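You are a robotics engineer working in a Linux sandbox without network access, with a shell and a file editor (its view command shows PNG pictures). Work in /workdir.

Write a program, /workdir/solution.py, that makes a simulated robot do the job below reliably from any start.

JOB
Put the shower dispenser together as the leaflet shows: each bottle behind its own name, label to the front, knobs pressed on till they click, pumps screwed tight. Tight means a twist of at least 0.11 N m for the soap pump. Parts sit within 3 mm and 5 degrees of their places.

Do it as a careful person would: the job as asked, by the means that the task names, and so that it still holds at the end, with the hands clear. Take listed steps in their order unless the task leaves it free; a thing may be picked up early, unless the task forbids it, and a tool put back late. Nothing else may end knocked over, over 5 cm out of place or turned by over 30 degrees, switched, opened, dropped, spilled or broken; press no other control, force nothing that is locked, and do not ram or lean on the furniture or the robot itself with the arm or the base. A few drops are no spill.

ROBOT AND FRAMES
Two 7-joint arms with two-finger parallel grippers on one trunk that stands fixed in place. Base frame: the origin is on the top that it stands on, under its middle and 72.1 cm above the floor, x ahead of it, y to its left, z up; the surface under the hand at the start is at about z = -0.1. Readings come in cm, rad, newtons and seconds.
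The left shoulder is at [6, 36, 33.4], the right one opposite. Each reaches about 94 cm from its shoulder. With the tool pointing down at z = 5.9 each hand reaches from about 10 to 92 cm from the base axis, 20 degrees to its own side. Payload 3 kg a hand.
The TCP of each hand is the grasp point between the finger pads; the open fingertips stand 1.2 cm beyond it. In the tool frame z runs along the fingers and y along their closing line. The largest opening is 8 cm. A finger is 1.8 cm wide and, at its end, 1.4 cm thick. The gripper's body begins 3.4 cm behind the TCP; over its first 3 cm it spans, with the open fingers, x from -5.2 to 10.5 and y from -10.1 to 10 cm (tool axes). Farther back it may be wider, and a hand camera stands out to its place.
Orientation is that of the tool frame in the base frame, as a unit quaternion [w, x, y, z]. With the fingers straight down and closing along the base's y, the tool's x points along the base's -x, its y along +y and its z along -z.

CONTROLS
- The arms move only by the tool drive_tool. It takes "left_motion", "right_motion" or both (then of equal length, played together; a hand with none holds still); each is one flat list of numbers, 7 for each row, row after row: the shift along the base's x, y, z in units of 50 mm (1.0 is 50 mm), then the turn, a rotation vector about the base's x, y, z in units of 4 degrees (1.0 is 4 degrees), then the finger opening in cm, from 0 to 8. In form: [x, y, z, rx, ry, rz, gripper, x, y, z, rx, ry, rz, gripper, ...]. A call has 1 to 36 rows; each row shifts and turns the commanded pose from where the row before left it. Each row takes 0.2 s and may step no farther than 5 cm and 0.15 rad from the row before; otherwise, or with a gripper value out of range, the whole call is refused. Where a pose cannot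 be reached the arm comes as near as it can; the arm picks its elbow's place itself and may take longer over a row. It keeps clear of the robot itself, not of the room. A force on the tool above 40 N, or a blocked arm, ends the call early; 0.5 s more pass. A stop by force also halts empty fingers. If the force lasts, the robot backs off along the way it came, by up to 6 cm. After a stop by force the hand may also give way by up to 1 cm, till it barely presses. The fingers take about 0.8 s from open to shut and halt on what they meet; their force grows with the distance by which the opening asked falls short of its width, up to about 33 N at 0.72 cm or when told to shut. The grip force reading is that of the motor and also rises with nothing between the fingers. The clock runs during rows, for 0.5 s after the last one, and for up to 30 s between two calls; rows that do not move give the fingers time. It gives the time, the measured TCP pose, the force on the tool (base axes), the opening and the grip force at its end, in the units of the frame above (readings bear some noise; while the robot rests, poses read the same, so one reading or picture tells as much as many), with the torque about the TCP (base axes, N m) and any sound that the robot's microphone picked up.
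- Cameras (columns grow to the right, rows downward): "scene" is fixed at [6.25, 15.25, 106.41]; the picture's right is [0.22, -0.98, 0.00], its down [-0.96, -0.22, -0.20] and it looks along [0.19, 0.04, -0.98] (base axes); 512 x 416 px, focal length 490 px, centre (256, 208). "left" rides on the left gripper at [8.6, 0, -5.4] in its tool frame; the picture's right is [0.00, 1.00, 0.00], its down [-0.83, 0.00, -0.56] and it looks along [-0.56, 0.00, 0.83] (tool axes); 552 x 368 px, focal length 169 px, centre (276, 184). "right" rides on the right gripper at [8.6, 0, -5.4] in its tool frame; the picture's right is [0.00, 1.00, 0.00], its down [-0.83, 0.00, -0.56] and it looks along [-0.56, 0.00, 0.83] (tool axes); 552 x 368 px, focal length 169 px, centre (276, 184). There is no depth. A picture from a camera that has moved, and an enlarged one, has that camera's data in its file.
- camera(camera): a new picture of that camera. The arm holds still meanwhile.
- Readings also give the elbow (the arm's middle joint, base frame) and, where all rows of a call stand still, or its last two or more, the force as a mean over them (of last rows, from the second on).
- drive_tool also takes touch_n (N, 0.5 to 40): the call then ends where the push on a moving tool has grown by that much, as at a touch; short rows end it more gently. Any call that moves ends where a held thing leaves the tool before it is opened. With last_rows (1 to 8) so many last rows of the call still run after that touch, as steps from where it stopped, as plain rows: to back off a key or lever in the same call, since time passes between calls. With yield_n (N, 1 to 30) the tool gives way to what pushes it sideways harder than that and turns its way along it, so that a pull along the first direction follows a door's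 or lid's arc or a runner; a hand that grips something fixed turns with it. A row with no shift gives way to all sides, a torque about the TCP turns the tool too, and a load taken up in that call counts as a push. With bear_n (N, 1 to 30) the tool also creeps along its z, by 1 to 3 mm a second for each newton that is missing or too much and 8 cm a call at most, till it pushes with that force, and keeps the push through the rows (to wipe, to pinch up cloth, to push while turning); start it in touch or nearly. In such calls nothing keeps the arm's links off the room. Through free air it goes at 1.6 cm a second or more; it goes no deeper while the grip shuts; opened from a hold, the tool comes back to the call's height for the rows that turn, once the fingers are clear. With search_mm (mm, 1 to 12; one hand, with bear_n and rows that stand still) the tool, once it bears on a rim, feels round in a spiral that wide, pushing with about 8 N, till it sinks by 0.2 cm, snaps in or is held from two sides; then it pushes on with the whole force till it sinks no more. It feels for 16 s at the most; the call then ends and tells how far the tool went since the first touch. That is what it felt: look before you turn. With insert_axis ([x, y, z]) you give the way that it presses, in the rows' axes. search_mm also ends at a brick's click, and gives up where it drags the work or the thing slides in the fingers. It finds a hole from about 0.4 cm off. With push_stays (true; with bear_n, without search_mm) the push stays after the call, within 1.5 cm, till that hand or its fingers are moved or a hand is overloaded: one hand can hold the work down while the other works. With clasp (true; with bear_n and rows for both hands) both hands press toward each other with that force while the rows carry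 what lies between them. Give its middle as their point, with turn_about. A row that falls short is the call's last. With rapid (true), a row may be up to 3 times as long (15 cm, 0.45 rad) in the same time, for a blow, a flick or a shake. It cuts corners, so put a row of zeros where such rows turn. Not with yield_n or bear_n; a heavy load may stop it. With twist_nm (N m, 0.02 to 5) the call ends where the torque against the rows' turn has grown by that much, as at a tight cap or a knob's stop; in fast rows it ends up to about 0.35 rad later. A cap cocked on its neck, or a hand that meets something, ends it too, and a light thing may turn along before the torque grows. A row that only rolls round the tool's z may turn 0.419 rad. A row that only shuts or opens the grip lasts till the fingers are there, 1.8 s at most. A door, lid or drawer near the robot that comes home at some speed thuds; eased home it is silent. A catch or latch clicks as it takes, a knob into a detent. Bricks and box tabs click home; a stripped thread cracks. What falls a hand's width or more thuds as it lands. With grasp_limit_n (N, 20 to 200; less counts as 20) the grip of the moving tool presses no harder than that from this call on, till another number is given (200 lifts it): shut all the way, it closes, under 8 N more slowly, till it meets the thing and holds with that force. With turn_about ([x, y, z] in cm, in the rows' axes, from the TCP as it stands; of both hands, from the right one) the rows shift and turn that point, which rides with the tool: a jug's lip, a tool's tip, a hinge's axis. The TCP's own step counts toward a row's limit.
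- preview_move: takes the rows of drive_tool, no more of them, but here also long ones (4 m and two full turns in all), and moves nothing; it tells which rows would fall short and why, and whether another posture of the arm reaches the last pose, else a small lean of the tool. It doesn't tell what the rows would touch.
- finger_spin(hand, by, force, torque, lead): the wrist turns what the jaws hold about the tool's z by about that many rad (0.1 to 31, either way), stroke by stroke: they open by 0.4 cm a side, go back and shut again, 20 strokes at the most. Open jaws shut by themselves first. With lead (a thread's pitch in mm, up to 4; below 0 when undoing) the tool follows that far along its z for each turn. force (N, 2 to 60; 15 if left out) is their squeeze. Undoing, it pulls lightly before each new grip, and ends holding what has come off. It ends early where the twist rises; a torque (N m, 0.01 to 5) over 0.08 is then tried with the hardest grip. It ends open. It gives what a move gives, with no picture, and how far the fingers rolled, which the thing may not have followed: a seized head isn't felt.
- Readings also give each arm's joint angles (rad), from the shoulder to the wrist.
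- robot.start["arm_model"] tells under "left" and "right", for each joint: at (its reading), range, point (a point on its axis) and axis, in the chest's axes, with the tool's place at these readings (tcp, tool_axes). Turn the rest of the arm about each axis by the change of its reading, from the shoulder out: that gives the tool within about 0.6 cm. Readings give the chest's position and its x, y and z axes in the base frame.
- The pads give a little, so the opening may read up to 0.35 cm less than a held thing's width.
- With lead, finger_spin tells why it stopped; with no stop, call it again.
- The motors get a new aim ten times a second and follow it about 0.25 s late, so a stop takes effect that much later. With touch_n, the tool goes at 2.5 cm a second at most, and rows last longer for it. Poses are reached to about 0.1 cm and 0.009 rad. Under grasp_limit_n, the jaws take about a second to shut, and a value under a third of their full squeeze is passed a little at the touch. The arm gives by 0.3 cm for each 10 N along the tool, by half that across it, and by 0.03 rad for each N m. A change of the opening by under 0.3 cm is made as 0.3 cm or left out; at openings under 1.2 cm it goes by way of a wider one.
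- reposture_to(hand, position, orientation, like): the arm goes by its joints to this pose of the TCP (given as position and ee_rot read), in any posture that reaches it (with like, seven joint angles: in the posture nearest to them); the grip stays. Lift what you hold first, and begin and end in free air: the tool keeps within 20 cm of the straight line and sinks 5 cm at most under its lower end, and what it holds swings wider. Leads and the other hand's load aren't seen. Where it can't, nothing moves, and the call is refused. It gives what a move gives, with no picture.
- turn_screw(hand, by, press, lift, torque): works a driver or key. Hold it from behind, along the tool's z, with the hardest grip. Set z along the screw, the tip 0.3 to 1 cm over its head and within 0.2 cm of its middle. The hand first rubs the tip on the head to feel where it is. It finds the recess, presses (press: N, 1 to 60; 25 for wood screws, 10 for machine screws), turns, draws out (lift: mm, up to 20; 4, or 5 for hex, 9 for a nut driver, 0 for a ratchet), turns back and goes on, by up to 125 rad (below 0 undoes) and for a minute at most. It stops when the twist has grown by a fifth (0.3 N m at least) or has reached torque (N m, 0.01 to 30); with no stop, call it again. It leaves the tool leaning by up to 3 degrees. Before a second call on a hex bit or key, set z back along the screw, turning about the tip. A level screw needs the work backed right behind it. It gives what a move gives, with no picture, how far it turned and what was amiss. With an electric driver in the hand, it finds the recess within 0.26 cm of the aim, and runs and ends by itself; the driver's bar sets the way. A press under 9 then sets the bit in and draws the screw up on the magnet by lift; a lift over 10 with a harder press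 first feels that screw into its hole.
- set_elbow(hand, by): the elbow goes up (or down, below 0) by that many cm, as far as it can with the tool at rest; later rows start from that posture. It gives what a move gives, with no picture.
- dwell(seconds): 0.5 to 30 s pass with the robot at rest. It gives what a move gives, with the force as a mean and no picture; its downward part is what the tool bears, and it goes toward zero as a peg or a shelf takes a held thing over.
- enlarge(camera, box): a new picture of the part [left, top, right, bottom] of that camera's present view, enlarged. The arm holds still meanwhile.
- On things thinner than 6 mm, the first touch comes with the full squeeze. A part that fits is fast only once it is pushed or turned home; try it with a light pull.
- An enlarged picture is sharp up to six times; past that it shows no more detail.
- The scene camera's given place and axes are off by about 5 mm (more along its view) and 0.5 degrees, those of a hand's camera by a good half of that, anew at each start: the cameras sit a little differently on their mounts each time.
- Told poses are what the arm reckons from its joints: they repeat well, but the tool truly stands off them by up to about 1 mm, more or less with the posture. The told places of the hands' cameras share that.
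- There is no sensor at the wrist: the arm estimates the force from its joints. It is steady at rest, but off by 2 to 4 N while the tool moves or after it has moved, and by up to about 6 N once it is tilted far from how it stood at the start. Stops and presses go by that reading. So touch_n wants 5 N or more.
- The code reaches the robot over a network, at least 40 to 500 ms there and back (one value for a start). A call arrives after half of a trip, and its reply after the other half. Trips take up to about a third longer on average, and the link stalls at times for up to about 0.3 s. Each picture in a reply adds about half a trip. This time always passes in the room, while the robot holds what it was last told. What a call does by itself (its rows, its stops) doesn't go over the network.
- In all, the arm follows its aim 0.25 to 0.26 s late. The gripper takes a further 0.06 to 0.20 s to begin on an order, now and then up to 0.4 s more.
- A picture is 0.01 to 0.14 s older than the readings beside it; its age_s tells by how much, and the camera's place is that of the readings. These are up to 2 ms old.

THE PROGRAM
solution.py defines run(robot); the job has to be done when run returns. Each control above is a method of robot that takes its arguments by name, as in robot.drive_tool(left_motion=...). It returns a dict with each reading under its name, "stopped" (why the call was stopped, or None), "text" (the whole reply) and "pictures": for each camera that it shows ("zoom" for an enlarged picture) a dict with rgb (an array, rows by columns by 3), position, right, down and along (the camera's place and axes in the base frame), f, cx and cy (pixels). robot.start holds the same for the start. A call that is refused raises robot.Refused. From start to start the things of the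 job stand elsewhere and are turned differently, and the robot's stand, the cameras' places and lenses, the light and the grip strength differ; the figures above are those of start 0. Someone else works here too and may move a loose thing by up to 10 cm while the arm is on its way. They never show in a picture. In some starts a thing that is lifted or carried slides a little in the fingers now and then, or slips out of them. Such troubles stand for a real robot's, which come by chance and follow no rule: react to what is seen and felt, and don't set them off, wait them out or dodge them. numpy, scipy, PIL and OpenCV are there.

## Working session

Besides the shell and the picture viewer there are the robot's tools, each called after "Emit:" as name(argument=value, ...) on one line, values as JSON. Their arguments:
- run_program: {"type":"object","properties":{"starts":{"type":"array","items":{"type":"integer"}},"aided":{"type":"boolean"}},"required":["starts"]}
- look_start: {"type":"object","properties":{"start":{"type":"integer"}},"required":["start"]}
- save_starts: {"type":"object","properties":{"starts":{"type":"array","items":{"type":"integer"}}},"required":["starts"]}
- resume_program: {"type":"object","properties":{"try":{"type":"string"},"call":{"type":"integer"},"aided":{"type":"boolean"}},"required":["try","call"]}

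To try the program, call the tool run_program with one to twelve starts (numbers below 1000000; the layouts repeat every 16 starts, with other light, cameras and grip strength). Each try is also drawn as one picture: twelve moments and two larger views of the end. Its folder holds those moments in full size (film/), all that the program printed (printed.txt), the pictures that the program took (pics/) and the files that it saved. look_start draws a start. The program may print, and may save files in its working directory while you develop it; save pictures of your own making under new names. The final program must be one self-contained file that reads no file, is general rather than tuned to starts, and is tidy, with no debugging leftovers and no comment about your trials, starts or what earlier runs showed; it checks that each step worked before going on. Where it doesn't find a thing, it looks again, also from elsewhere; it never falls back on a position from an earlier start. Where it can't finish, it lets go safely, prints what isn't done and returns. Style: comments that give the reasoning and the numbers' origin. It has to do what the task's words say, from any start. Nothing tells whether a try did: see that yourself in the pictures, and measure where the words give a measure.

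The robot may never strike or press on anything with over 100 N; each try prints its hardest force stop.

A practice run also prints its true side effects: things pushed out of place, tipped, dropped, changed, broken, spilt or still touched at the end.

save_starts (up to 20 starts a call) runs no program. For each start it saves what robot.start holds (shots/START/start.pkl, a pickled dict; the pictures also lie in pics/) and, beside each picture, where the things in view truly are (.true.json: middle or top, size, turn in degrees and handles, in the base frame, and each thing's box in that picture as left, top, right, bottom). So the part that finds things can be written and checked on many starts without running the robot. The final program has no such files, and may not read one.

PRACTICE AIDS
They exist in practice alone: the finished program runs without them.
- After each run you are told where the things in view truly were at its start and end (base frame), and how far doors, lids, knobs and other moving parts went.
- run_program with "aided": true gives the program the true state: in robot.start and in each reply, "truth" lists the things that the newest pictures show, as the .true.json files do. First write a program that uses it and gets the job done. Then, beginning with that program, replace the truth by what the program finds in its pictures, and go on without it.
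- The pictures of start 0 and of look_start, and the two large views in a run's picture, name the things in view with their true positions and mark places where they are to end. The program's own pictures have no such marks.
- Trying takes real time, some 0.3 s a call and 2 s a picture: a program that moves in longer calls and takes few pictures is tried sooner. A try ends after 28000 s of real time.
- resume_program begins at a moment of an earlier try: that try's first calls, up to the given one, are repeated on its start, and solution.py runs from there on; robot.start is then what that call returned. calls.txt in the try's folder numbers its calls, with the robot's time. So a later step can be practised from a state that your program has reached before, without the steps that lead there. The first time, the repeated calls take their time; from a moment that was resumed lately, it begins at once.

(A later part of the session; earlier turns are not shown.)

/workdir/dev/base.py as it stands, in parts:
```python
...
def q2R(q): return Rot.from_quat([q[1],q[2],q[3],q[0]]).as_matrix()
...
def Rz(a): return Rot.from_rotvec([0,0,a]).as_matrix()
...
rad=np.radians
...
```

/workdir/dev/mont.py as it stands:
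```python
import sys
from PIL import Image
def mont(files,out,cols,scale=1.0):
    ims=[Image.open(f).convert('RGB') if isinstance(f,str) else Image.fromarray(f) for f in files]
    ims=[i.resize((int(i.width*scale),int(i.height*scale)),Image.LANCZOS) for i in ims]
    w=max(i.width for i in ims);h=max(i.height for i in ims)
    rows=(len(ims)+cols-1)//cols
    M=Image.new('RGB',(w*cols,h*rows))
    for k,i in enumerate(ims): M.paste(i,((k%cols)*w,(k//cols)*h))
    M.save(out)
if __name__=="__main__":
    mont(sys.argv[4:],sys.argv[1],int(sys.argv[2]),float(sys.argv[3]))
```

View /workdir/runs/005_start2/film.png

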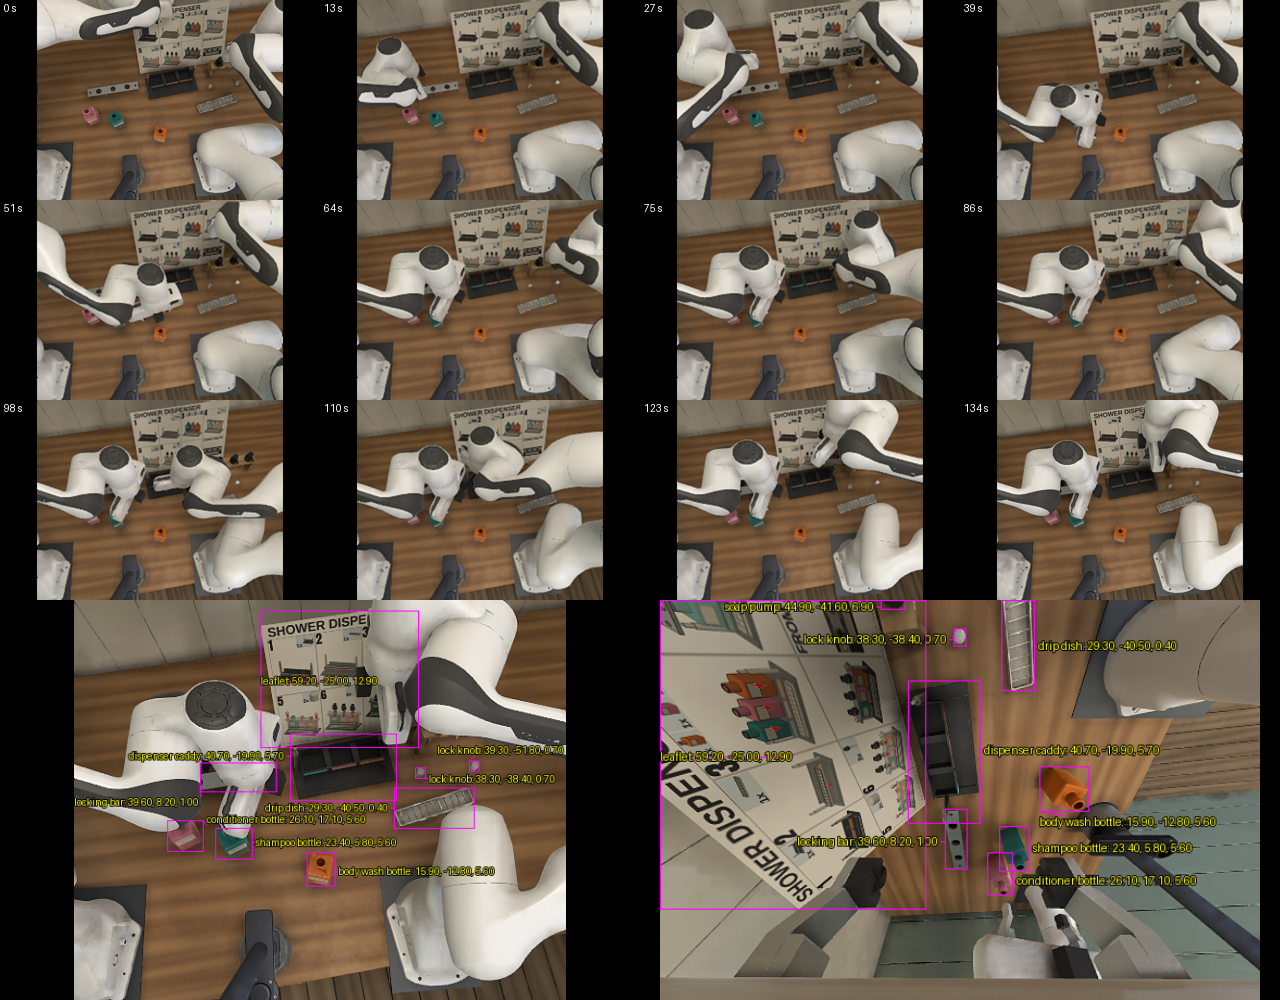

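```bash
cd /workdir; python3 - <<'E'
import pickle,sys
sys.path.insert(0,'dev')
from mont import mont
L=pickle.load(open('runs/005_start2/log.pkl','rb'))
print([(i,l['tag']) for i,l in enumerate(L) if l['box'] is None])
mont([L[i]['rgb'] for i in (1,4,8,14,16,17,19,20,29,34,35,37,38,43,44)],'tmp/a.png',3)
E
```

```text
[(0, 'bar'), (3, 'bar'), (6, 'bar'), (9, 'bar'), (12, 'bottle'), (15, 'bottle'), (18, 'bottle'), (21, 'bottle'), (24, 'bottle'), (27, 'pump'), (30, 'pump'), (33, 'pump'), (36, 'pump'), (39, 'pump'), (42, 'dish'), (46, 'caddy'), (49, 'caddy'), (52, 'caddy'), (55, 'caddy'), (58, 'hand'), (60, 'hand'), (62, 'hand'), (64, 'post'), (65, 'post')]
```

View /workdir/tmp/a.png

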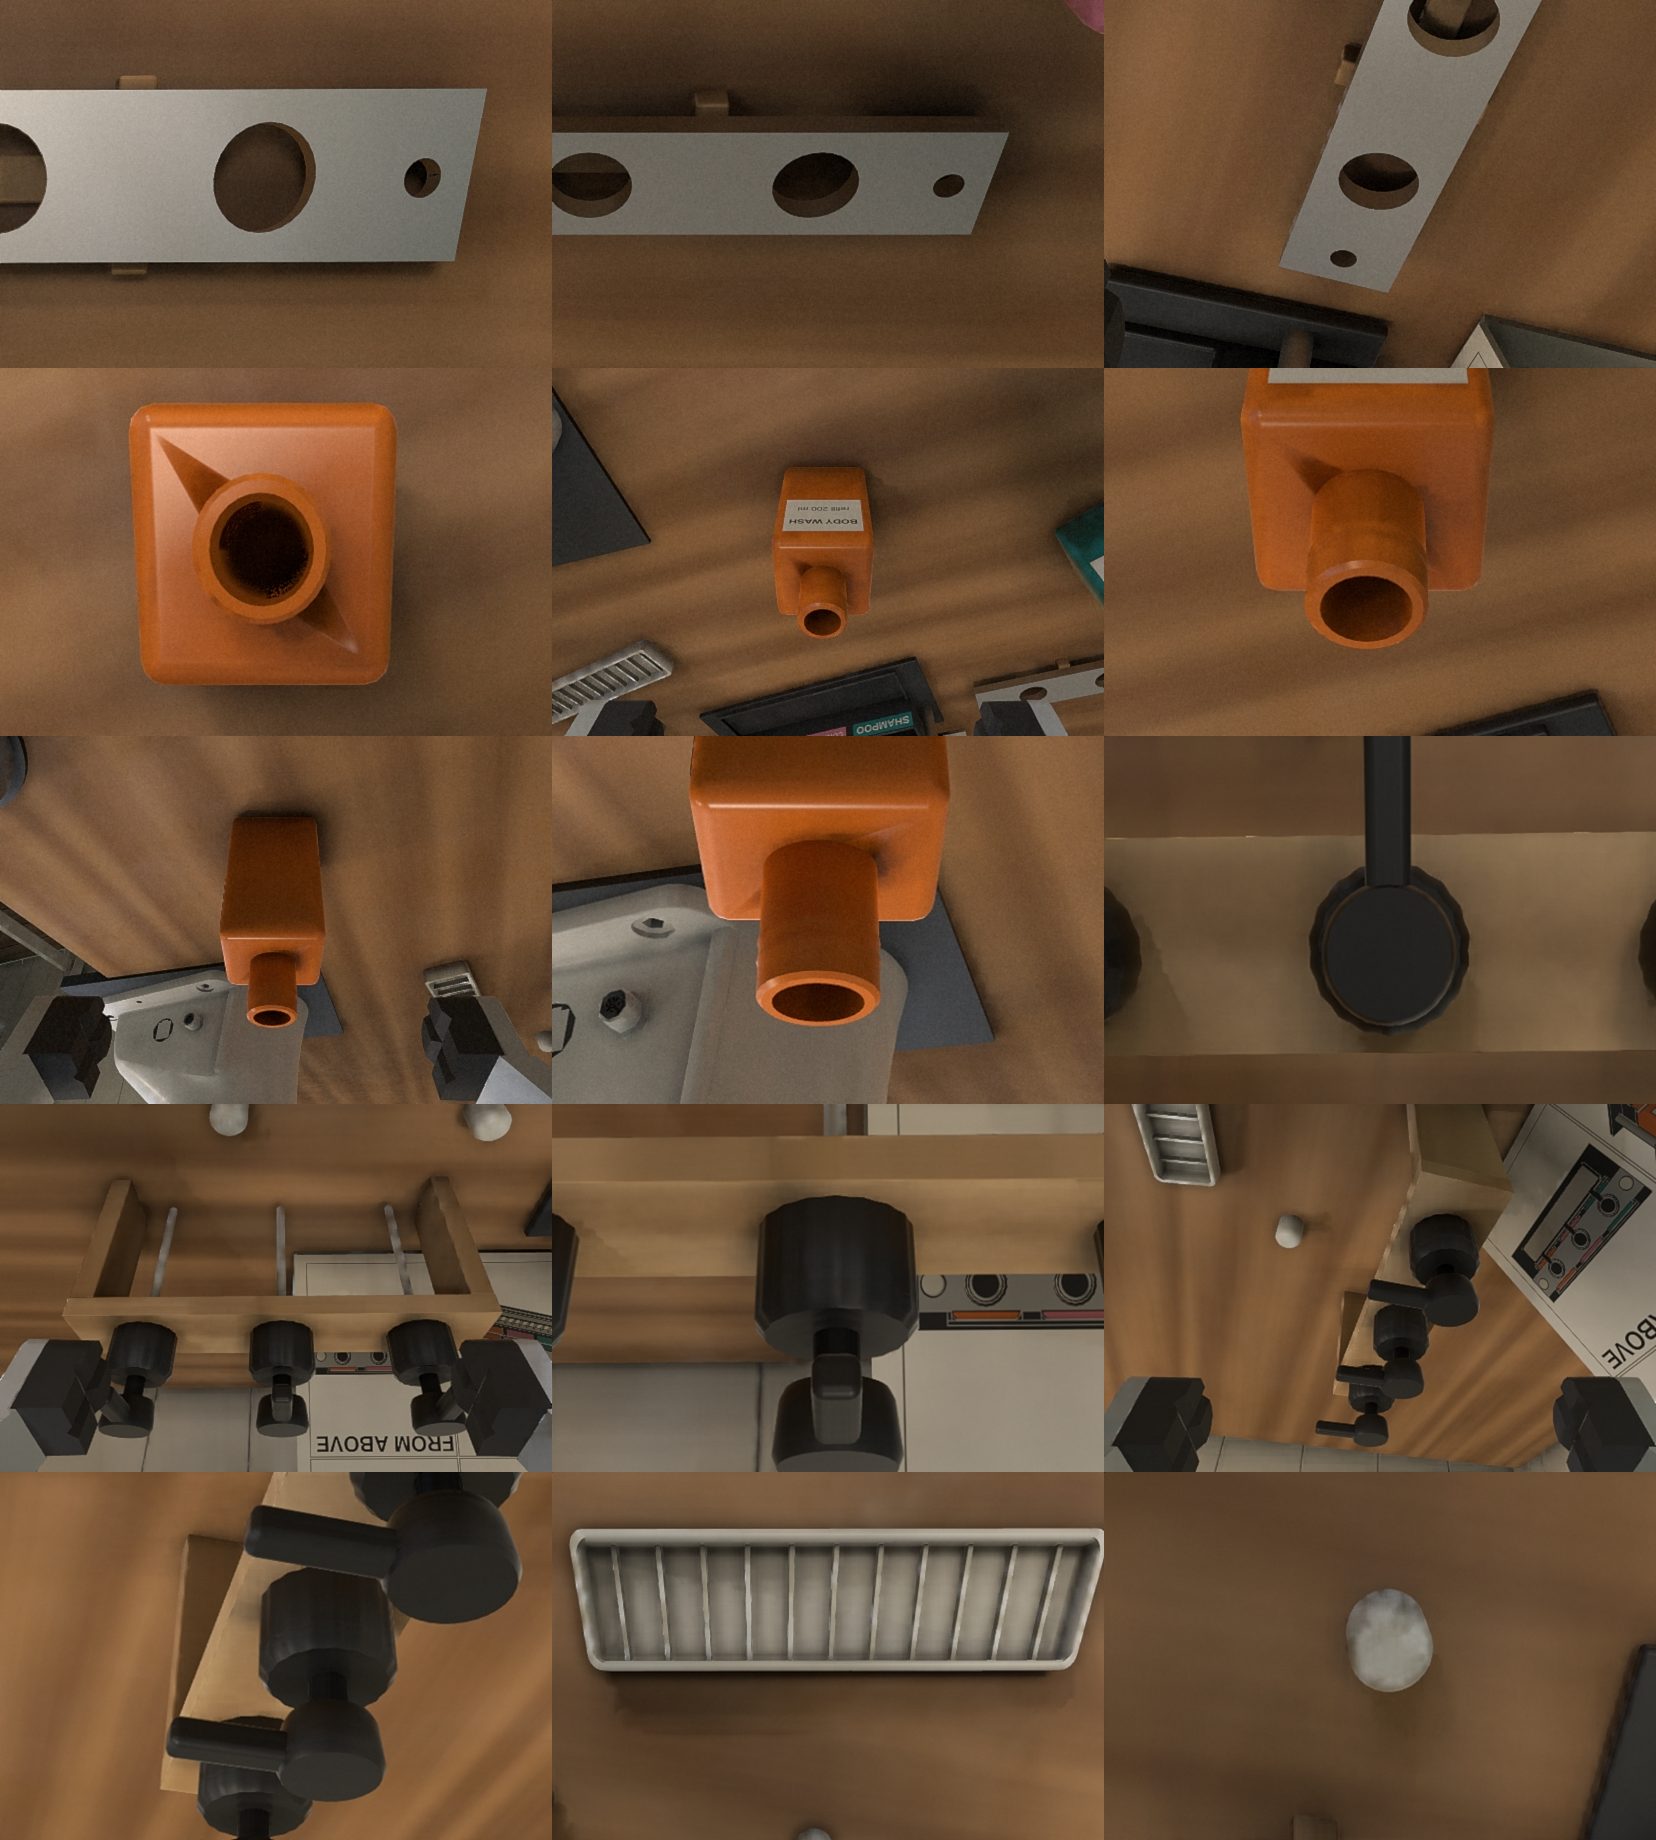

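```bash
cd /workdir
cat > dev/ba.py <<'E'
import pickle,sys,cv2,numpy as np
sys.path.insert(0,'dev')
from base import *
from scipy.optimize import least_squares
def camR(p):
    M=np.array([p['right'],p['down'],p['along']]).T; u,_,v=np.linalg.svd(M); return u@v
def ba(L,hand,free=True):
    P=[l for l in L if l['hand']==hand]
    sift=cv2.SIFT_create(1500,contrastThreshold=0.02)
    F=[sift.detectAndCompute(cv2.cvtColor(p['rgb'],cv2.COLOR_RGB2GRAY),None) for p in P]
    keys=[];vid=[]
    for p in P:
        k=[i for i,q in enumerate(keys) if np.linalg.norm(q-p['position'])<0.5]
        if not k: keys.append(p['position']);k=[len(keys)-1]
        vid.append(k[0])
    ray=[np.array([[(k.pt[0]-0.25+0.5-p['cx'])/p['f'],(k.pt[1]-0.25+0.5-p['cy'])/p['f'],1] for k in f[0]]) for p,f in zip(P,F)]
    Rs=np.array([camR(p) for p in P]); Cs=np.array([p['position'] for p in P]);M=[]
    bf=cv2.BFMatcher()
    for i in range(len(P)):
        for j in range(i):
            if vid[i]==vid[j] or len(ray[i])<3 or len(ray[j])<3: continue
            for a,b in bf.knnMatch(F[i][1],F[j][1],k=2):
                if a.distance<0.7*b.distance: M.append((i,j,*ray[i][a.queryIdx],*ray[j][a.trainIdx],1/np.hypot(1/P[i]['f'],1/P[j]['f'])))
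    M=np.array(M);I=M[:,0].astype(int);J=M[:,1].astype(int);vid=np.array(vid)
    def res(x,sel):
        d=x[6:].reshape(-1,6)[vid]*free
        R=Rs@Rot.from_rotvec(x[3:6]+d[:,3:]).as_matrix();C=Cs+Rs@x[:3]+d[:,:3]
        a=np.einsum('nij,nj->ni',R[I],M[:,2:5]);b=np.einsum('nij,nj->ni',R[J],M[:,5:8]);t=C[J]-C[I]
        e=np.einsum('ni,ni->n',np.cross(a,b),t)/np.sqrt((np.cross(t,a)**2).sum(1)/2+(np.cross(t,b)**2).sum(1)/2)*M[:,8]
        return e[sel]
    x=np.zeros(6+6*len(keys));sel=np.abs(res(x,slice(None)))/M[:,8]<0.03
    sig=np.r_[[.3]*3,[.005]*3,([.03]*3+[.0007]*3)*len(keys)]
    for sc in (3,1,0.5):
        def f(x):
            e=res(x,sel); return np.r_[np.sign(e)*np.sqrt(np.log1p((e/sc)**2)),x/sig]
        s=least_squares(f,x,x_scale=sig);x=s.x
    e=res(x,sel);cov=np.linalg.inv(s.jac.T@s.jac)
    print(hand,len(keys),sel.sum(),(abs(e)<1).sum(),np.median(abs(e)).round(2),x[:3].round(3),(x[3:6]*1e3).round(1),'sd',np.sqrt(np.diag(cov))[:6].round(4))
    return x[:6]
if __name__=='__main__':
  for f,h in (('runs/004_start7','right'),('runs/005_start2','right'),('runs/005_start2','left')):
    L=pickle.load(open(f+'/log.pkl','rb'))
    for fr in (0,1): ba(L,h,fr)
  print([(l['box'],l['f'],l['cx'],l['cy'],l['rgb'].shape) for l in L[:3]])
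E
python3 dev/ba.py
```

```text
right 5 971 560 0.55 [ 0.124 -0.002 -0.356] [-4.  -5.2  3.6] sd [0.018  0.0346 0.0437 0.0006 0.0005 0.0006]
right 5 971 566 0.52 [ 0.05  -0.074 -0.218] [-4.1 -2.3 -0. ] sd [0.0413 0.0807 0.1706 0.0009 0.0014 0.0018]
right 10 2567 2092 0.22 [0.087 0.042 0.799] [ 0.7 -6.6  1.9] sd [0.0029 0.0163 0.0223 0.0003 0.0001 0.0002]
right 10 2567 2101 0.18 [0.075 0.075 0.73 ] [-0.3 -6.3  1.3] sd [0.019  0.0584 0.0799 0.0006 0.0006 0.0007]
left 10 969 651 0.45 [ 0.064  0.13  -0.069] [ 1.2  2.9 -1.4] sd [0.0044 0.0317 0.0413 0.0004 0.0002 0.0004]
left 10 969 650 0.39 [ 0.08   0.081 -0.042] [ 0.8  2.3 -0.6] sd [0.0151 0.063  0.0855 0.0006 0.0007 0.0008]
[(None, 169.0, 276.0, 184.0, (368, 552, 3)), ([275, 76, 383, 148], 863.9, 5.1, 552.0, (368, 552, 3)), ([168, 76, 276, 148], 863.9, 552.0, 552.0, (368, 552, 3))]
```

```bash
cd /workdir; cat > dev/meas.py <<'E'
import pickle,sys,cv2,numpy as np
sys.path.insert(0,'dev')
from base import *
from ba import camR
L=pickle.load(open('runs/005_start2/log.pkl','rb'))
L7=pickle.load(open('runs/004_start7/log.pkl','rb'))
cal={'right':np.array([.08,.05,.77,0.0003,-.0065,.0016]),'left':np.array([.07,.11,-.06,.001,.0026,-.001])}
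for l in L: l['cal']=cal[l['hand']]
for l in L7: l['cal']=np.array([.1,-.02,-.32,-.004,-.0045,.0025])
def ray(l,u,v):
    R=camR(l);c=l['position']+R@l['cal'][:3];R=R@Rot.from_rotvec(l['cal'][3:]).as_matrix()
    d=R@[(u%552+.5-l['cx'])/l['f'],(v%368+.5-l['cy'])/l['f'],1];return c,d/np.linalg.norm(d)
def tri(*a):
    A=0;b=0
    for l,u,v in a:
        c,d=ray(l,u,v);M=np.eye(3)-np.outer(d,d);A=A+M;b=b+M@c
    return np.linalg.solve(A,b)
def pl(l,u,v,F,ax,val):
    c,d=ray(l,u,v);c=loc(c,F);d=Rz(rad(F[3])).T@d
    return (c+d*(val-c[ax])/d[ax]).round(2)
def loc(X,F): return Rz(rad(F[3])).T@(X-F[:3])
if __name__=='__main__':
    o=[(q2R(l['st'][l['hand']+'_ee_rot']).T@(l['position']-l['st'][l['hand']+'_position']),q2R(l['st'][l['hand']+'_ee_rot']).T@camR(l)) for l in L if l['box'] is None]
    print(np.median([a for a,b in o],0),np.mean([b for a,b in o],0).round(4))
    F=np.array([39.6,8.2,-.3,-84]);print('bar',[pl(L[1],*p,F,2,1.7) for p in ((487,88),(455,261),(214,180),(315,172),(405,180),(440,175))])
    F=np.array([15.9,-12.8,-.3,-105]);print('neck',[pl(L[14],*p,F,2,11.9) for p in ((193,548),(330,548),(209,548),(313,548))])
    print('bottle side',[pl(L[19],*p,F,0,-2.6) for p in ((275,817),(272,938))],'label',[pl(L[16],*p,F,1,-2.6) for p in ((787,500),(861,500),(783,531),(864,531))])
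    F=np.array([45.7,-48.5,-.3,-84]);print('pump top',[pl(L[29],*p,F,2,13.9) for p in ((1323,952),(1455,952),(1365,800),(1411,800))],[pl(L[29],*p,F,2,11) for p in ((1309,950),(1470,950))])
    print('pump front',[pl(L[35],*p,F,1,y) for p,y in (((836,1196),-.6),((836,1288),-.6),((836,1298),-.45),((814,1340),1),((859,1340),1),((836,1358),-2.6),((836,1398),-2.6),((836,1376),-.2),((836,1181),-1.5),((836,1136),-1.5))],[pl(L[34],*p,F,1,1) for p in ((281,1206),(277,1280),(286,1280))])
    print('rack',[pl(L[29],*p,F,2,9) for p in ((1200,838),(1200,1054))],[pl(L[34],*p,F,2,0) for p in ((113,1180),(130,1180),(431,1178),(447,1177))],[pl(L[34],*p,F,2,9) for p in ((63,1314),(500,1310))])
    F=np.array([29.3,-40.5,-.3,-75]);print('dish',[pl(L[43],*p,F,2,1.5) for p in ((836,1528),(836,1541),(836,1661),(836,1670),(579,1600),(591,1600),(621,1600),(663,1600),(706,1600),(835,1600))])
    F=np.array([33.5,-24.8,-.8,-98]);A=L7
    for n,o in dict(pinR=((A[1],629,225),(A[2],1184,284),(A[6],637,665),(A[11],711,814),(A[16],1559,851)),pinL=((A[1],1032,227),(A[4],478,652),(A[6],1026,665),(A[11],847,1103)),
        frontR=((A[1],687,172),(A[2],1320,158),(A[6],686,547),(A[7],1323,539),(A[21],93,1278)),frontL=((A[1],971,172),(A[4],339,524),(A[6],980,547),(A[9],347,908),(A[21],463,1280)),
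        backR=((A[1],693,258),(A[2],1333,354),(A[6],698,615),(A[7],1352,705),(A[21],111,1381)),backL=((A[1],967,258),(A[4],327,722),(A[6],966,616),(A[9],318,1074),(A[21],443,1383)),
        baseR=((A[1],666,102),(A[6],654,457),(A[21],56,1168)),baseL=((A[1],996,102),(A[6],1011,458),(A[21],500,1170)),
        div=((A[2],1526,341),(A[7],1536,669),(A[21],209,1367)),div2=((A[2],1567,341),(A[7],1581,669),(A[21],231,1367)),
        end=((A[2],1343,340),(A[7],1357,668)),frame=((A[2],1338,5),(A[21],97,1178),(A[6],686,465)),sh=((A[2],1223,275),(A[6],651,635),(A[21],39,1376))).items():
        print(n,loc(tri(*o[:3]),F).round(2))
    print([pl(A[2],*p,F,2,z) for p,z in (((1184,274),12),((1184,294),12),((1222,251),9.8),((1222,299),9.8),((1210,261),10.6),((1210,295),10.6),((1400,152),3.6),((1400,164),3.6),((1400,347),4.6),((1400,360),4.6),((1304,347),.6))])
E
python3 dev/meas.py | sed 's/array//g'
```

```text
[ 8.61804354  0.02014903 -5.35289383] [[-1.600e-03 -8.268e-01 -5.625e-01]
 [ 1.000e+00 -1.600e-03 -5.000e-04]
 [-5.000e-04 -5.625e-01  8.268e-01]]
bar [([-11.86,  -2.03,   1.7 ]), ([-11.9 ,   1.95,   1.7 ]), ([-5.43,  0.02,  1.7 ]), ([-7.95, -0.17,  1.7 ]), ([-10.24,   0.02,   1.7 ]), ([-11.1,  -0.1,   1.7])]
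neck [([ 1.22, -0.03, 11.9 ]), ([-1.09, -0.02, 11.9 ]), ([ 0.95, -0.02, 11.9 ]), ([-0.81, -0.02, 11.9 ])]
bottle side [([-2.6 ,  0.05,  0.2 ]), ([-2.6 , -0.06,  8.92])] label [([ 2.07, -2.6 ,  4.65]), ([-2.07, -2.6 ,  4.63]), ([ 2.05, -2.6 ,  7.84]), ([-2.02, -2.6 ,  7.83])]
pump top [([ 1.1 ,  0.96, 13.9 ]), ([-1.22,  0.98, 13.9 ]), ([ 0.32, -1.4 , 13.9 ]), ([-0.44, -1.39, 13.9 ])] [([ 1.56,  1.01, 11.  ]), ([-1.69,  1.03, 11.  ])]
pump front [([-0.08, -0.6 ,  9.39]), ([-0.07, -0.6 , 11.24]), ([-0.07, -0.45, 11.37]), ([ 0.37,  1.  , 11.61]), ([-0.51,  1.  , 11.61]), ([-0.06, -2.6 , 13.2 ]), ([-0.05, -2.6 , 13.81]), ([-0.05, -0.2 , 12.68]), ([-0.08, -1.5 ,  9.55]), ([-0.09, -1.5 ,  8.58])] [([-0.12,  1.  ,  0.43]), ([0.14, 1.  , 6.11]), ([-0.36,  1.  ,  6.11])]
rack [([ 3.93, -1.16,  9.  ]), ([4.28, 3.26, 9.  ])] [([10.43, -1.07,  0.  ]), ([ 9.36, -1.06,  0.  ]), ([-9.54, -1.03,  0.  ]), ([-10.52,  -1.11,   0.  ])] [([10.69, -0.6 ,  9.  ]), ([-10.77,  -0.72,   9.  ])]
dish [([ 0.05, -1.91,  1.5 ]), ([ 0.02, -1.58,  1.5 ]), ([-0.21,  1.82,  1.5 ]), ([-0.23,  2.1 ,  1.5 ]), ([ 9.28, -0.03,  1.5 ]), ([ 8.85, -0.03,  1.5 ]), ([ 7.75, -0.03,  1.5 ]), ([ 6.22, -0.02,  1.5 ]), ([ 4.65, -0.01,  1.5 ]), ([-0.05,  0.  ,  1.5 ])]
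pinR [10.67  2.14 12.11]
pinL [-10.9    2.34  11.88]
frontR [ 9.62 -0.66  4.39]
frontL [-9.78 -0.59  4.25]
backR [9.71 5.07 4.67]
backL [-9.84  5.18  4.61]
baseR [11.73 -5.55  0.89]
baseL [-12.02  -5.42   0.76]
div [4.07 4.83 3.44]
div2 [2.71 4.84 3.43]
end [9.8  4.77 3.48]
frame [ 9.58 -5.13  1.25]
sh [10.78  2.22  9.77]
[([10.7 ,  1.97, 12.  ]), ([10.76,  2.42, 12.  ]), ([10.65,  1.61,  9.8 ]), ([10.81,  2.78,  9.8 ]), ([10.65,  1.79, 10.6 ]), ([10.76,  2.6 , 10.6 ]), ([ 7.5 , -0.81,  3.6 ]), ([ 7.53, -0.47,  3.6 ]), ([7.71, 4.83, 4.6 ]), ([7.74, 5.22, 4.6 ]), ([11.98,  5.44,  0.6 ])]
```

```bash
cd /workdir; mkdir -p src; cat > src/10_basics.py <<'E'
import itertools

import cv2
import numpy as np
from scipy import ndimage
from scipy.spatial import ConvexHull
from scipy.spatial.transform import Rotation

# ---------------------------------------------------------------------------
# Poses: 4 x 4 matrices, in cm
# ---------------------------------------------------------------------------

HANDS = ("left", "right")
UP = np.array([0.0, 0.0, 1.0])
rad = np.radians


def turn(vector):
    return cv2.Rodrigues(np.asarray(vector, float))[0]


def turn_vector(matrix):
    return Rotation.from_matrix(matrix).as_rotvec()


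def frame(place=(0, 0, 0), axes=np.eye(3)):
    pose = np.eye(4)
    pose[:3, :3], pose[:3, 3] = axes, place
    return pose


def shift(x=0.0, y=0.0, z=0.0):
    return frame((x, y, z))


def spin(x=0.0, y=0.0, z=0.0):
    return frame(axes=turn((x, y, z)))


def nudge(six):
    return frame(six[:3], turn(six[3:]))


def inverse(pose):
    return frame(-pose[:3, :3].T @ pose[:3, 3], pose[:3, :3].T)


def apply(pose, points):
    return np.asarray(points, float) @ pose[:3, :3].T + pose[:3, 3]


def unit(vector):
    return vector / np.maximum(np.linalg.norm(vector, axis=-1, keepdims=True), 1e-9)


def wrap(angle, period=2 * np.pi):
    return (angle + period / 2) % period - period / 2


def heading(pose):
    return np.arctan2(pose[1, 0], pose[0, 0])


def tilt(pose):
    return np.arccos(np.clip(pose[2, 2], -1, 1))


def apart(one, other):
    return np.linalg.norm(one[:3, 3] - other[:3, 3])


def angle_between(one, other):
    return np.linalg.norm(turn_vector(one[:3, :3] @ other[:3, :3].T))


# ---------------------------------------------------------------------------
# Shapes: unions of convex solids, each given by its corners
# ---------------------------------------------------------------------------

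def box(x0, x1, y0, y1, z0, z1):
    return np.array(list(itertools.product((x0, x1), (y0, y1), (z0, z1))), float)


def lathe(profile, x=0.0, y=0.0, sides=28):
    """A round solid, from (radius, height) pairs."""
    angles = np.arange(sides) * 2 * np.pi / sides
    return np.array([(x + r * np.cos(a), y + r * np.sin(a), z) for r, z in profile for a in angles])


def rounded(half_x, half_y, radius, profile):
    """A block with round corners, from (inset, height) pairs."""
    points = []
    for quarter, (sx, sy) in enumerate(((1, 1), (-1, 1), (-1, -1), (1, -1))):
        for a in (quarter + np.linspace(0, 1, 4)) * np.pi / 2:
            points += [(sx * (half_x - radius) + (radius - inset) * np.cos(a),
                        sy * (half_y - radius) + (radius - inset) * np.sin(a), z) for inset, z in profile]
    return np.array(points)


class Shape:
    """Knows which of its edges show from a given place, and what it hides."""

    def __init__(self, solids, spacing=0.4):
        self.solids = solids
        self.corners = np.vstack(solids)
        self.middle = (self.corners.min(0) + self.corners.max(0)) / 2
        self.radius = np.linalg.norm(self.corners - self.middle, axis=1).max()
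        self.planes, ends, shares, faces, weights = [], [], [], [], []
        first = 0
        for solid in solids:
            hull = ConvexHull(solid)
            self.planes.append(np.unique(hull.equations.round(5), axis=0).astype(np.float32))
            for i, (triangle, beside) in enumerate(zip(hull.simplices, hull.neighbors)):
                for k, j in enumerate(beside):
                    normals = hull.equations[[i, j], :3]
                    if j < i or normals[0] @ normals[1] > 0.99999:
                        continue
                    a, b = np.delete(triangle, k)
                    length = np.linalg.norm(solid[a] - solid[b])
                    count = max(1, round(length / spacing))
                    ends += [(first + a, first + b)] * count
                    shares += list((np.arange(count) + 0.5) / count)
                    faces += [normals] * count
                    weights += [length / count / spacing] * count
            first += len(solid)
        self.ends, self.shares = np.array(ends), np.array(shares)[:, None]
        a, b = self.corners[self.ends.T]
        self.points, self.tangents = a + (b - a) * self.shares, unit(b - a)
        self.faces, self.weights = np.array(faces), np.array(weights)
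        self.sharp = np.sum(self.faces[:, 0] * self.faces[:, 1], 1) < 0.5

    def hides(self, eye, points, skin=0.012):
        """Which sight lines from the eye to the points pass through the shape, deeper than skin."""
        hidden = np.zeros(len(points), bool)
        rays = (points - eye).astype(np.float32)
        for planes in self.planes:
            outside = (planes[:, :3] @ eye + planes[:, 3] + skin).astype(np.float32)
            rate = rays @ planes[:, :3].T + np.float32(1e-9)
            crossing = -outside / rate
            enter = np.where(rate < 0, crossing, 0).max(1, initial=0)
            leave = np.where(rate > 0, crossing, 1).min(1, initial=1)
            hidden |= enter < leave
        return hidden

    def edges_from(self, eye):
        """Indices of the edge points on an outline or on a sharp crease."""
        facing = np.einsum("nkj,nj->nk", self.faces, eye - self.points) > 0
        shown = np.flatnonzero((facing[:, 0] != facing[:, 1]) | (facing.all(1) & self.sharp))
        return shown[~self.hides(eye, self.points[shown])]


E
cat > src/30_edges.py <<'E'
# ---------------------------------------------------------------------------
# Pictures, and fitting shapes to their edges
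# ---------------------------------------------------------------------------

# The hand camera's given place in the tool frame (columns: right, down, along).
MOUNT = frame((8.62, 0.02, -5.355), Rotation.from_matrix(
    [[-0.0016, -0.8268, -0.5625], [1.0, -0.0016, -0.0005], [-0.0005, -0.5625, 0.8268]]).as_matrix())


class View:
    """A picture with its camera. mount_error is that camera's live calibration (6 numbers)."""

    def __init__(self, picture, camera, mount_error, opening=None):
        self.rgb = np.ascontiguousarray(picture["rgb"][..., :3], np.uint8)
        self.f = picture["f"]
        self.centre = np.array([picture["cx"], picture["cy"]]) - 0.5      # as array indices
        self.size = np.array(self.rgb.shape[1::-1])
        axes = np.array([picture["right"], picture["down"], picture["along"]], float).T
        self.told = frame(picture["position"], Rotation.from_matrix(axes).as_matrix())
        self.camera, self.mount_error, self.opening = camera, mount_error, opening
        self.tool = self.told @ inverse(MOUNT)
        self._smooth = {}

    @property
    def pose(self):
        return self.told @ nudge(self.mount_error)

    def pixels(self, in_camera):
        return in_camera[..., :2] / np.maximum(in_camera[..., 2:], 0.1) * self.f + self.centre

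    def project(self, points):
        return self.pixels(apply(inverse(self.pose), points))

    def contains(self, pixels, margin=2):
        return np.all((pixels >= margin) & (pixels <= self.size - 1 - margin), -1)

    def rays(self, pixels):
        flat = (np.asarray(pixels, float) - self.centre) / self.f
        return np.concatenate([flat, np.ones_like(flat[..., :1])], -1) @ self.pose[:3, :3].T

    def on_level(self, pixels, z):
        """Where the sight lines of these pixels meet a level plane."""
        rays, eye = self.rays(pixels), self.pose[:3, 3]
        return eye + rays * (z - eye[2]) / np.minimum(rays[..., 2:], -1e-3)

    def smooth(self, blur):
        """Log colours, so that an edge is as strong in shade as in light."""
        if blur not in self._smooth:
            self._smooth[blur] = cv2.GaussianBlur(np.log(self.rgb + np.float32(40)), (0, 0), blur)
        return self._smooth[blur]

    def fingers(self):
        half = shift(y=self.opening / 2)
        return [(FINGER, self.tool @ half), (FINGER, self.tool @ spin(z=np.pi) @ half)]

    def shows(self, points, screens=(), own_hand=True):
        """Which points are in the picture and behind none of the (shape, pose) screens."""
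        shown = self.contains(self.project(points)) & (apply(inverse(self.pose), points)[:, 2] > 1)
        if self.opening is not None:
            screens = [*screens, (PALM, self.tool), *(self.fingers() if own_hand else [])]
        for shape, pose in screens:
            back = inverse(pose)
            shown[shown] = ~shape.hides(apply(back, self.pose[:3, 3]), apply(back, points[shown]), -0.06)
        return shown


def sample(image, pixels):
    grid = np.asarray(pixels, np.float32)
    flat = grid.reshape(-1, grid.shape[-2], 2)
    values = cv2.remap(image, flat, None, cv2.INTER_LINEAR, borderMode=cv2.BORDER_REPLICATE)
    return values.reshape(grid.shape[:-1] + image.shape[2:])


class Sighting:
    """One shape in one picture. locate(x) gives its pose in the camera for the unknowns x."""

    STEPS = 9           # samples to each side of an expected edge
    FAINT = 0.035       # log colour change per sample at which an edge counts half

    def __init__(self, view, shape, locate, screens=(), weight=1.0):
        self.view, self.shape, self.locate, self.screens, self.weight = view, shape, locate, screens, weight

    def search(self, x, reach):
        """Collect the strongest colour edges within reach (cm) across each expected edge."""
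        view, shape, pose = self.view, self.shape, self.locate(x)
        shown = shape.edges_from(inverse(pose)[:3, 3])
        shown = shown[view.shows(apply(view.pose @ pose, shape.points[shown]), self.screens, shape is not FINGER)]
        self.shown, self.points = shown, shape.points[shown]
        if not len(shown):
            return
        seen = apply(pose, self.points)
        self.start = view.pixels(seen)
        run = view.pixels(apply(pose, self.points + 0.01 * shape.tangents[shown])) - self.start
        self.px_per_cm = view.f / np.median(seen[:, 2])
        # An edge seen end on tells little.
        self.worth = shape.weights[shown] * np.minimum(1, np.linalg.norm(run, axis=1) / (0.01 * self.px_per_cm))
        along = unit(run)
        self.across = along[:, ::-1] * (1, -1)
        self.step = float(np.clip(np.round(reach * self.px_per_cm / self.STEPS), 1, 12))
        offsets = np.arange(-self.STEPS - 2, self.STEPS + 3) * self.step
        line = self.start[:, None] + offsets[:, None] * self.across[:, None]
        image = view.smooth(0.3 + 0.5 * self.step)
        colours = np.mean([sample(image, line + k * self.step * along[:, None]) for k in (-2, -0.7, 0.7, 2)], 0)
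        change = np.linalg.norm(colours[:, 2:] - colours[:, :-2], axis=2) / 2
        change *= view.contains(line[:, 1:-1], 1)
        before, here, after = change[:, :-2], change[:, 1:-1], change[:, 2:]
        peaks = np.where((here > before) & (here >= after), here, 0)
        places = offsets[2:-2] + self.step * (before - after) / np.minimum(2 * (before + after - 2 * here), -1e-9)
        best = np.argsort(-peaks, 1)[:, :4]
        peaks = np.take_along_axis(peaks, best, 1)
        self.found = np.where(peaks > 0, np.take_along_axis(places, best, 1), 0)
        # Faint edges count less, and so do those beside a much stronger one.
        self.strength = peaks ** 2 / (peaks ** 2 + self.FAINT ** 2) * peaks / (peaks[:, :1] + 1e-9)

    def moved(self, x):
        return np.sum((self.view.pixels(apply(self.locate(x), self.points)) - self.start) * self.across, 1)

    def pull(self, now, width):
        """For each point: how far off its likely edge is (px), and how sure that match is."""
        gaps = self.found - now[:, None]
        match = self.strength * np.exp(-0.5 * (gaps / width) ** 2)
        total = match.sum(1)
        return (match * gaps).sum(1) / (total + 1e-9), total / (total + 0.15)

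    def support(self, x):
        """The share of the expected edges that the picture really has."""
        self.search(x, 0)
        if len(self.points) < 8:
            return 0.0
        sure = self.pull(self.moved(x), max(1.0, 0.025 * self.px_per_cm))[1]
        return float(np.average(sure, weights=self.worth))


def fit(sightings, spread, reaches=(0.8, 0.3, 0.0), x=None):
    """Unknowns (prior: 0 +- spread) that lay the shapes on the edges, searched coarse to fine."""
    spread = np.asarray(spread, float)
    x = np.zeros(len(spread)) if x is None else x.copy()
    free = np.flatnonzero(spread > 0)
    for reach in reaches:
        linear = []
        for s in sightings:
            s.search(x, reach)
            if len(s.points):
                slopes = [s.moved(x + 1e-4 * (np.arange(len(x)) == k)) / 1e-4 for k in free]
                linear.append((s, np.array(slopes).T))
        change = np.zeros(len(free))
        for width in (5, 4, 3, 2.5, 2, 1.5, 1.5) if reach else (3, 2, 1.5, 1.2, 1.2):
            normal = np.diag(spread[free] ** -2.0)
            slope = -normal @ (x[free] + change)
            for s, jacobian in linear:
                gap, sure = s.pull(jacobian @ change, width * s.step)
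                # Neighbouring points err together, so each is trusted to two samples only.
                weight = s.weight * s.worth * sure / (2.0 * s.step) ** 2
                normal = normal + jacobian.T @ (jacobian * weight[:, None])
                slope = slope + jacobian.T @ (weight * gap)
            change += np.linalg.solve(normal, slope)
        x[free] += change
    return x


E
cat > dev/dims.py <<'E'
import sys,pickle
sys.path.insert(0,'dev')
exec(open('src/10_basics.py').read()); exec(open('src/30_edges.py').read())
from mont import mont
FINGER=Shape([box(-.95,.95,0,1.4,-.9,1.3),np.vstack([box(-.9,.9,0.6,1.5,-.9,-.8),box(-1.1,1.1,1.5,2.7,-3.5,-3)])]);PALM=Shape([box(-3,3,-10,10,-9,-3.6)])
def caddy(d): return [box(-12,12,-5.55,5.55,0,d['base']),box(-d['wx'],d['wx'],d['f0'],d['f1'],.3,d['fz']),box(-d['wx'],d['wx'],d['b0'],d['b1'],.3,d['bz']),
   *[box(s*d['d0'],s*d['d1'],d['f1']-.1,d['b0']+.1,.3,d['dz']) for s in(1,-1)],*[box(s*d['e0'],s*(d['wx']-.001),d['f1']-.1,d['b0']+.1,.3,d['dz']) for s in(1,-1)],
   box(-d['g1'],d['g1'],d['h0'],d['h1'],.3,d['gz']),*[box(s*d['g0'],s*(d['g1']-.001),d['h1']-.1,d['f0']+.1,.3,d['gz']) for s in(1,-1)],
   *[lathe([(d['pr'],.3),(d['pr'],d['pz'])],s*d['px'],d['py']) for s in(1,-1)],*[lathe([(d['qr'],9),(d['qr'],d['qz']),(d['tr'],d['tz'])],s*d['px'],d['py']) for s in(1,-1)]]
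Dc=dict(base=.6,wx=9.8,f0=-.75,f1=-.45,fz=4.2,b0=4.9,b1=5.25,bz=4.6,d0=2.72,d1=4.08,dz=3.4,e0=9.5,g0=9.5,g1=9.75,h0=-5.2,h1=-4.95,gz=1.2,pr=.62,pz=9.8,px=10.8,py=2.25,qr=.4,qz=11.5,tr=.24,tz=12)
def bottle(d):
    r=d['r'];c=[(r*(1-np.cos(a))*.999,r*np.sin(a)) for a in np.linspace(0,np.pi/2,4)]
    return [rounded(d['h'],d['h'],r,[(i,r-z) for i,z in c]+[(i,d['z']-r+z) for i,z in c]),lathe([(d['n'],8.5),(d['n'],d['t']-.1),(d['n']-.1,d['t'])]),lathe([(d['i'],d['t']-.05),(d['i'],d['t']+.001)])]
Db=dict(r=.4,h=2.6,z=9,n=1.17,t=11.9,i=.88)
def bar(d): return [box(-d['x'],d['x'],-d['y'],d['y'],0,.8),*[lathe([(d['R'],.75),(d['R'],.801)],s*d['p']) for s in(-1,0,1)],*[lathe([(d['r'],.75),(d['r'],.801)],s*d['q']) for s in(-1,1)]]
Da=dict(x=12,y=2,R=1.27,p=6.8,r=.44,q=10.8)
def pump(d): return [lathe([(d['cr'],d['c0']),(d['cr'],d['c1']),(d['cr2'],d['c2'])]),lathe([(d['sr'],1),(d['sr'],3.6)]),lathe([(d['hr'],d['h0']),(d['hr'],d['h1']),(d['hr2'],4.4)]),box(-d['nx'],d['nx'],-d['ny'],-.5,d['n0'],d['n1']),lathe([(d['tr'],d['t0']),(d['tr'],1)])]
Dp=dict(cr=1.6,c0=0,c1=1.75,cr2=1.45,c2=1.9,sr=.45,hr=1.18,h0=3.1,h1=4.2,hr2=1.08,nx=.38,ny=3.6,n0=3.65,n1=4.35,tr=.25,t0=-8.9)
def knob(d): return [lathe([(d['r0'],0),(d['r1'],d['z1']),(d['r2'],1.85),(d['r3'],2.0)])]
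Dk=dict(r0=.95,r1=.95,z1=1.5,r2=.75,r3=.4)
def dish(d): return [rounded(d['x'],d['y'],d['r'],[(d['b'],0),(0,.4),(0,1.4),(.1,1.5)]),rounded(d['x']-d['w'],d['y']-d['w'],.2,[(0,1.45),(0,1.501)])]
Dd=dict(x=9.4,y=2,r=.5,b=.2,w=.3)
def draw(ss,x,scale=1):
    ims={}
    for s in ss:
        im=ims.setdefault(id(s.view),cv2.resize(s.view.rgb,None,fx=scale,fy=scale));s.search(x,0)
        if len(s.points)==0: continue
        su=s.pull(s.moved(x),1.2)[1]
        for p,q in zip(s.start,su): cv2.circle(im,tuple((((p+.5)*scale-.5)*8).astype(int)),6,(0,255,0) if q>.4 else (0,80,255),-1,cv2.LINE_AA,3)
    return list(ims.values())
def run(pics,cal,parts,dimsd=0.15):
    V={id(l):View(l,l['hand'],cal,l['st'][l['hand']+'_gripper_width']) for l in pics}
    keys=[];vid={}
    for l in pics:
        k=[i for i,q in enumerate(keys) if np.linalg.norm(q-l['position'])<0.5]
        if not k: keys.append(l['position']);k=[len(keys)-1]
        vid[id(l)]=k[0]
    n0=6+6*len(keys);spread=[.3]*3+[.005]*3+([.025]*3+[.0006]*3)*len(keys);off=[]
    for fn,D,T,tag,scr in parts: off.append(len(spread));spread+=[.1,.1,.04,.001,.001,.01]+[dimsd]*len(D)
    x=np.zeros(len(spread));c0=cal.copy()
    class S2(Sighting):
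        def search(s,x,reach):
            key=tuple(x[s.o+6:s.o+6+len(s.D)])
            if s.cache.get('k')!=key: s.cache.update(k=key,sh=Shape(s.fn(s.dims(x)),0.25))
            s.shape=s.cache['sh'];Sighting.search(s,x,reach)
        def dims(s,x): return {k:v+e for (k,v),e in zip(s.D.items(),x[s.o+6:])}
        def moved(s,x):
            key=tuple(x[s.o+6:s.o+6+len(s.D)])
            if key not in s.cache: s.cache[key]=np.vstack(s.fn(s.dims(x)))
            a,b=s.cache[key][s.shape.ends[s.shown].T];s.points=a+(b-a)*s.shape.shares[s.shown];return Sighting.moved(s,x)
    ss=[]
    for (fn,D,T,tag,scr),o in zip(parts,off):
        cache={}
        for l in pics:
            if l['box'] is None or l['tag'] not in tag: continue
            v=V[id(l)];k=6+6*vid[id(l)]
            s=S2(v,None,lambda x,v=v,k=k,T=T,o=o:inverse(v.told@nudge(c0+x[:6]+x[k:k+6]))@T@nudge(x[o:o+6]),scr);s.o=o;s.D=D;s.fn=fn;s.cache=cache;ss.append(s)
    sp=np.array(spread)
    for (fn,D,T,tag,scr),o in zip(parts,off): sp[o+6:o+6+len(D)]=0
    x=fit(ss,sp,(.5,.25));x=fit(ss,spread,(.2,0,0,0),x)
    print('cal',(c0+x[:6]).round(4),'view dev',x[6:n0].reshape(-1,6).std(0).round(4))
    for (fn,D,T,tag,scr),o in zip(parts,off): print(fn.__name__,x[o:o+6].round(3),{k:round(float(v+e),2) for (k,v),e in zip(D.items(),x[o+6:])})
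    return ss,x
if __name__=='__main__':
    from meas import L,L7,cal
    P=lambda x,y,z,a:shift(x,y,z)@spin(z=rad(a))
    ss,x=run([l for l in L7 if l['tag']=='caddy'],L7[0]['cal'],[(caddy,Dc,P(33.5,-24.8,-.8,-98),['caddy'],[])]);A=draw(ss,x)
    rack=[(Shape([box(-10.5,10.5,-2.1,2.1,8.5,9.4)]),P(45.7,-48.5,-.3,-84)@shift(0,1,0))]
    ss,x=run(L[27:58],cal['right'],[(caddy,Dc,P(40.7,-19.9,-.3,-82),['caddy'],[]),(pump,Dp,P(45.7,-48.5,-.3,-84)@shift(0,1,9.5),['pump'],rack),(knob,Dk,P(38.3,-38.4,-.3,-84),['pump','knob','caddy'],rack),(dish,Dd,P(29.3,-40.5,-.3,-75),['dish','pump','caddy'],rack)])
    B=draw([s for s in ss if s.fn is pump],x);K=draw([s for s in ss if s.fn in(knob,dish) and s.view.rgb is not None and any(np.array_equal(s.view.rgb,L[i]['rgb']) for i in (43,44))],x)
    ss,x=run(L[:24],cal['left'],[(bar,Da,P(39.6,8.2,.6,-84),['bar'],[]),(bottle,Db,P(15.9,-12.8,-.3,-105),['bottle'],[])]);C=draw(ss,x)
    mont([A[1],A[5],A[16],B[5],B[7],C[9],C[11],K[0],K[1]],'tmp/a.png',3)
E
time python3 dev/dims.py
```

```text
cal [ 0.0817 -0.048  -0.2165 -0.0027 -0.0037  0.0033] view dev [0.0067 0.0191 0.0104 0.0004 0.0002 0.0003]
caddy [-0.054  0.007  0.021  0.     0.    -0.004] {'base': 0.45, 'wx': 9.79, 'f0': -0.77, 'f1': -0.39, 'fz': 4.0, 'b0': 4.97, 'b1': 5.26, 'bz': 4.65, 'd0': 2.71, 'd1': 4.11, 'dz': 3.32, 'e0': 9.5, 'g0': 9.55, 'g1': 9.55, 'h0': -5.0, 'h1': -5.0, 'gz': 0.96, 'pr': 0.6, 'pz': 9.59, 'px': 10.82, 'py': 2.26, 'qr': 0.4, 'qz': 11.53, 'tr': 0.26, 'tz': 11.79}
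cal [ 0.0776 -0.027   0.7736 -0.0015 -0.0075  0.0017] view dev [0.0112 0.0112 0.0116 0.0002 0.0002 0.0002]
caddy [-0.029  0.059  0.068  0.    -0.001  0.008] {'base': 0.52, 'wx': 9.78, 'f0': -0.79, 'f1': -0.39, 'fz': 4.06, 'b0': 4.94, 'b1': 5.24, 'bz': 4.74, 'd0': 2.7, 'd1': 4.12, 'dz': 3.4, 'e0': 9.5, 'g0': 9.69, 'g1': 9.7, 'h0': -5.04, 'h1': -5.04, 'gz': 0.65, 'pr': 0.6, 'pz': 9.66, 'px': 10.83, 'py': 2.23, 'qr': 0.4, 'qz': 11.62, 'tr': 0.27, 'tz': 11.88}
pump [-0.034 -0.011 -0.021  0.    -0.     0.002] {'cr': 1.61, 'c0': 0.0, 'c1': 1.65, 'cr2': 1.41, 'c2': 2.03, 'sr': 0.44, 'hr': 1.14, 'h0': 3.21, 'h1': 4.31, 'hr2': 1.06, 'nx': 0.39, 'ny': 3.58, 'n0': 3.67, 'n1': 4.17, 'tr': 0.25, 't0': -8.82}
knob [ 0.006  0.045 -0.025  0.    -0.     0.   ] {'r0': 0.96, 'r1': 0.95, 'z1': 1.57, 'r2': 0.8, 'r3': 0.4}
dish [ 0.005  0.079 -0.035 -0.     0.    -0.003] {'x': 9.41, 'y': 2.01, 'r': 0.52, 'b': 0.2, 'w': 0.33}
cal [ 2.178e-01  1.999e-01 -3.649e-01  1.000e-04 -1.800e-03 -3.000e-03] view dev [0.0058 0.0083 0.0099 0.0001 0.0001 0.0001]
bar [ 0.035 -0.01   0.017  0.     0.     0.004] {'x': 12.03, 'y': 2.01, 'R': 1.29, 'p': 6.81, 'r': 0.46, 'q': 10.82}
bottle [ 0.015 -0.007 -0.023  0.     0.     0.004] {'r': 0.5, 'h': 2.6, 'z': 9.01, 'n': 1.2, 't': 11.92, 'i': 0.89}
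real	0m8.135s
user	0m10.152s
sys	0m0.353s
```

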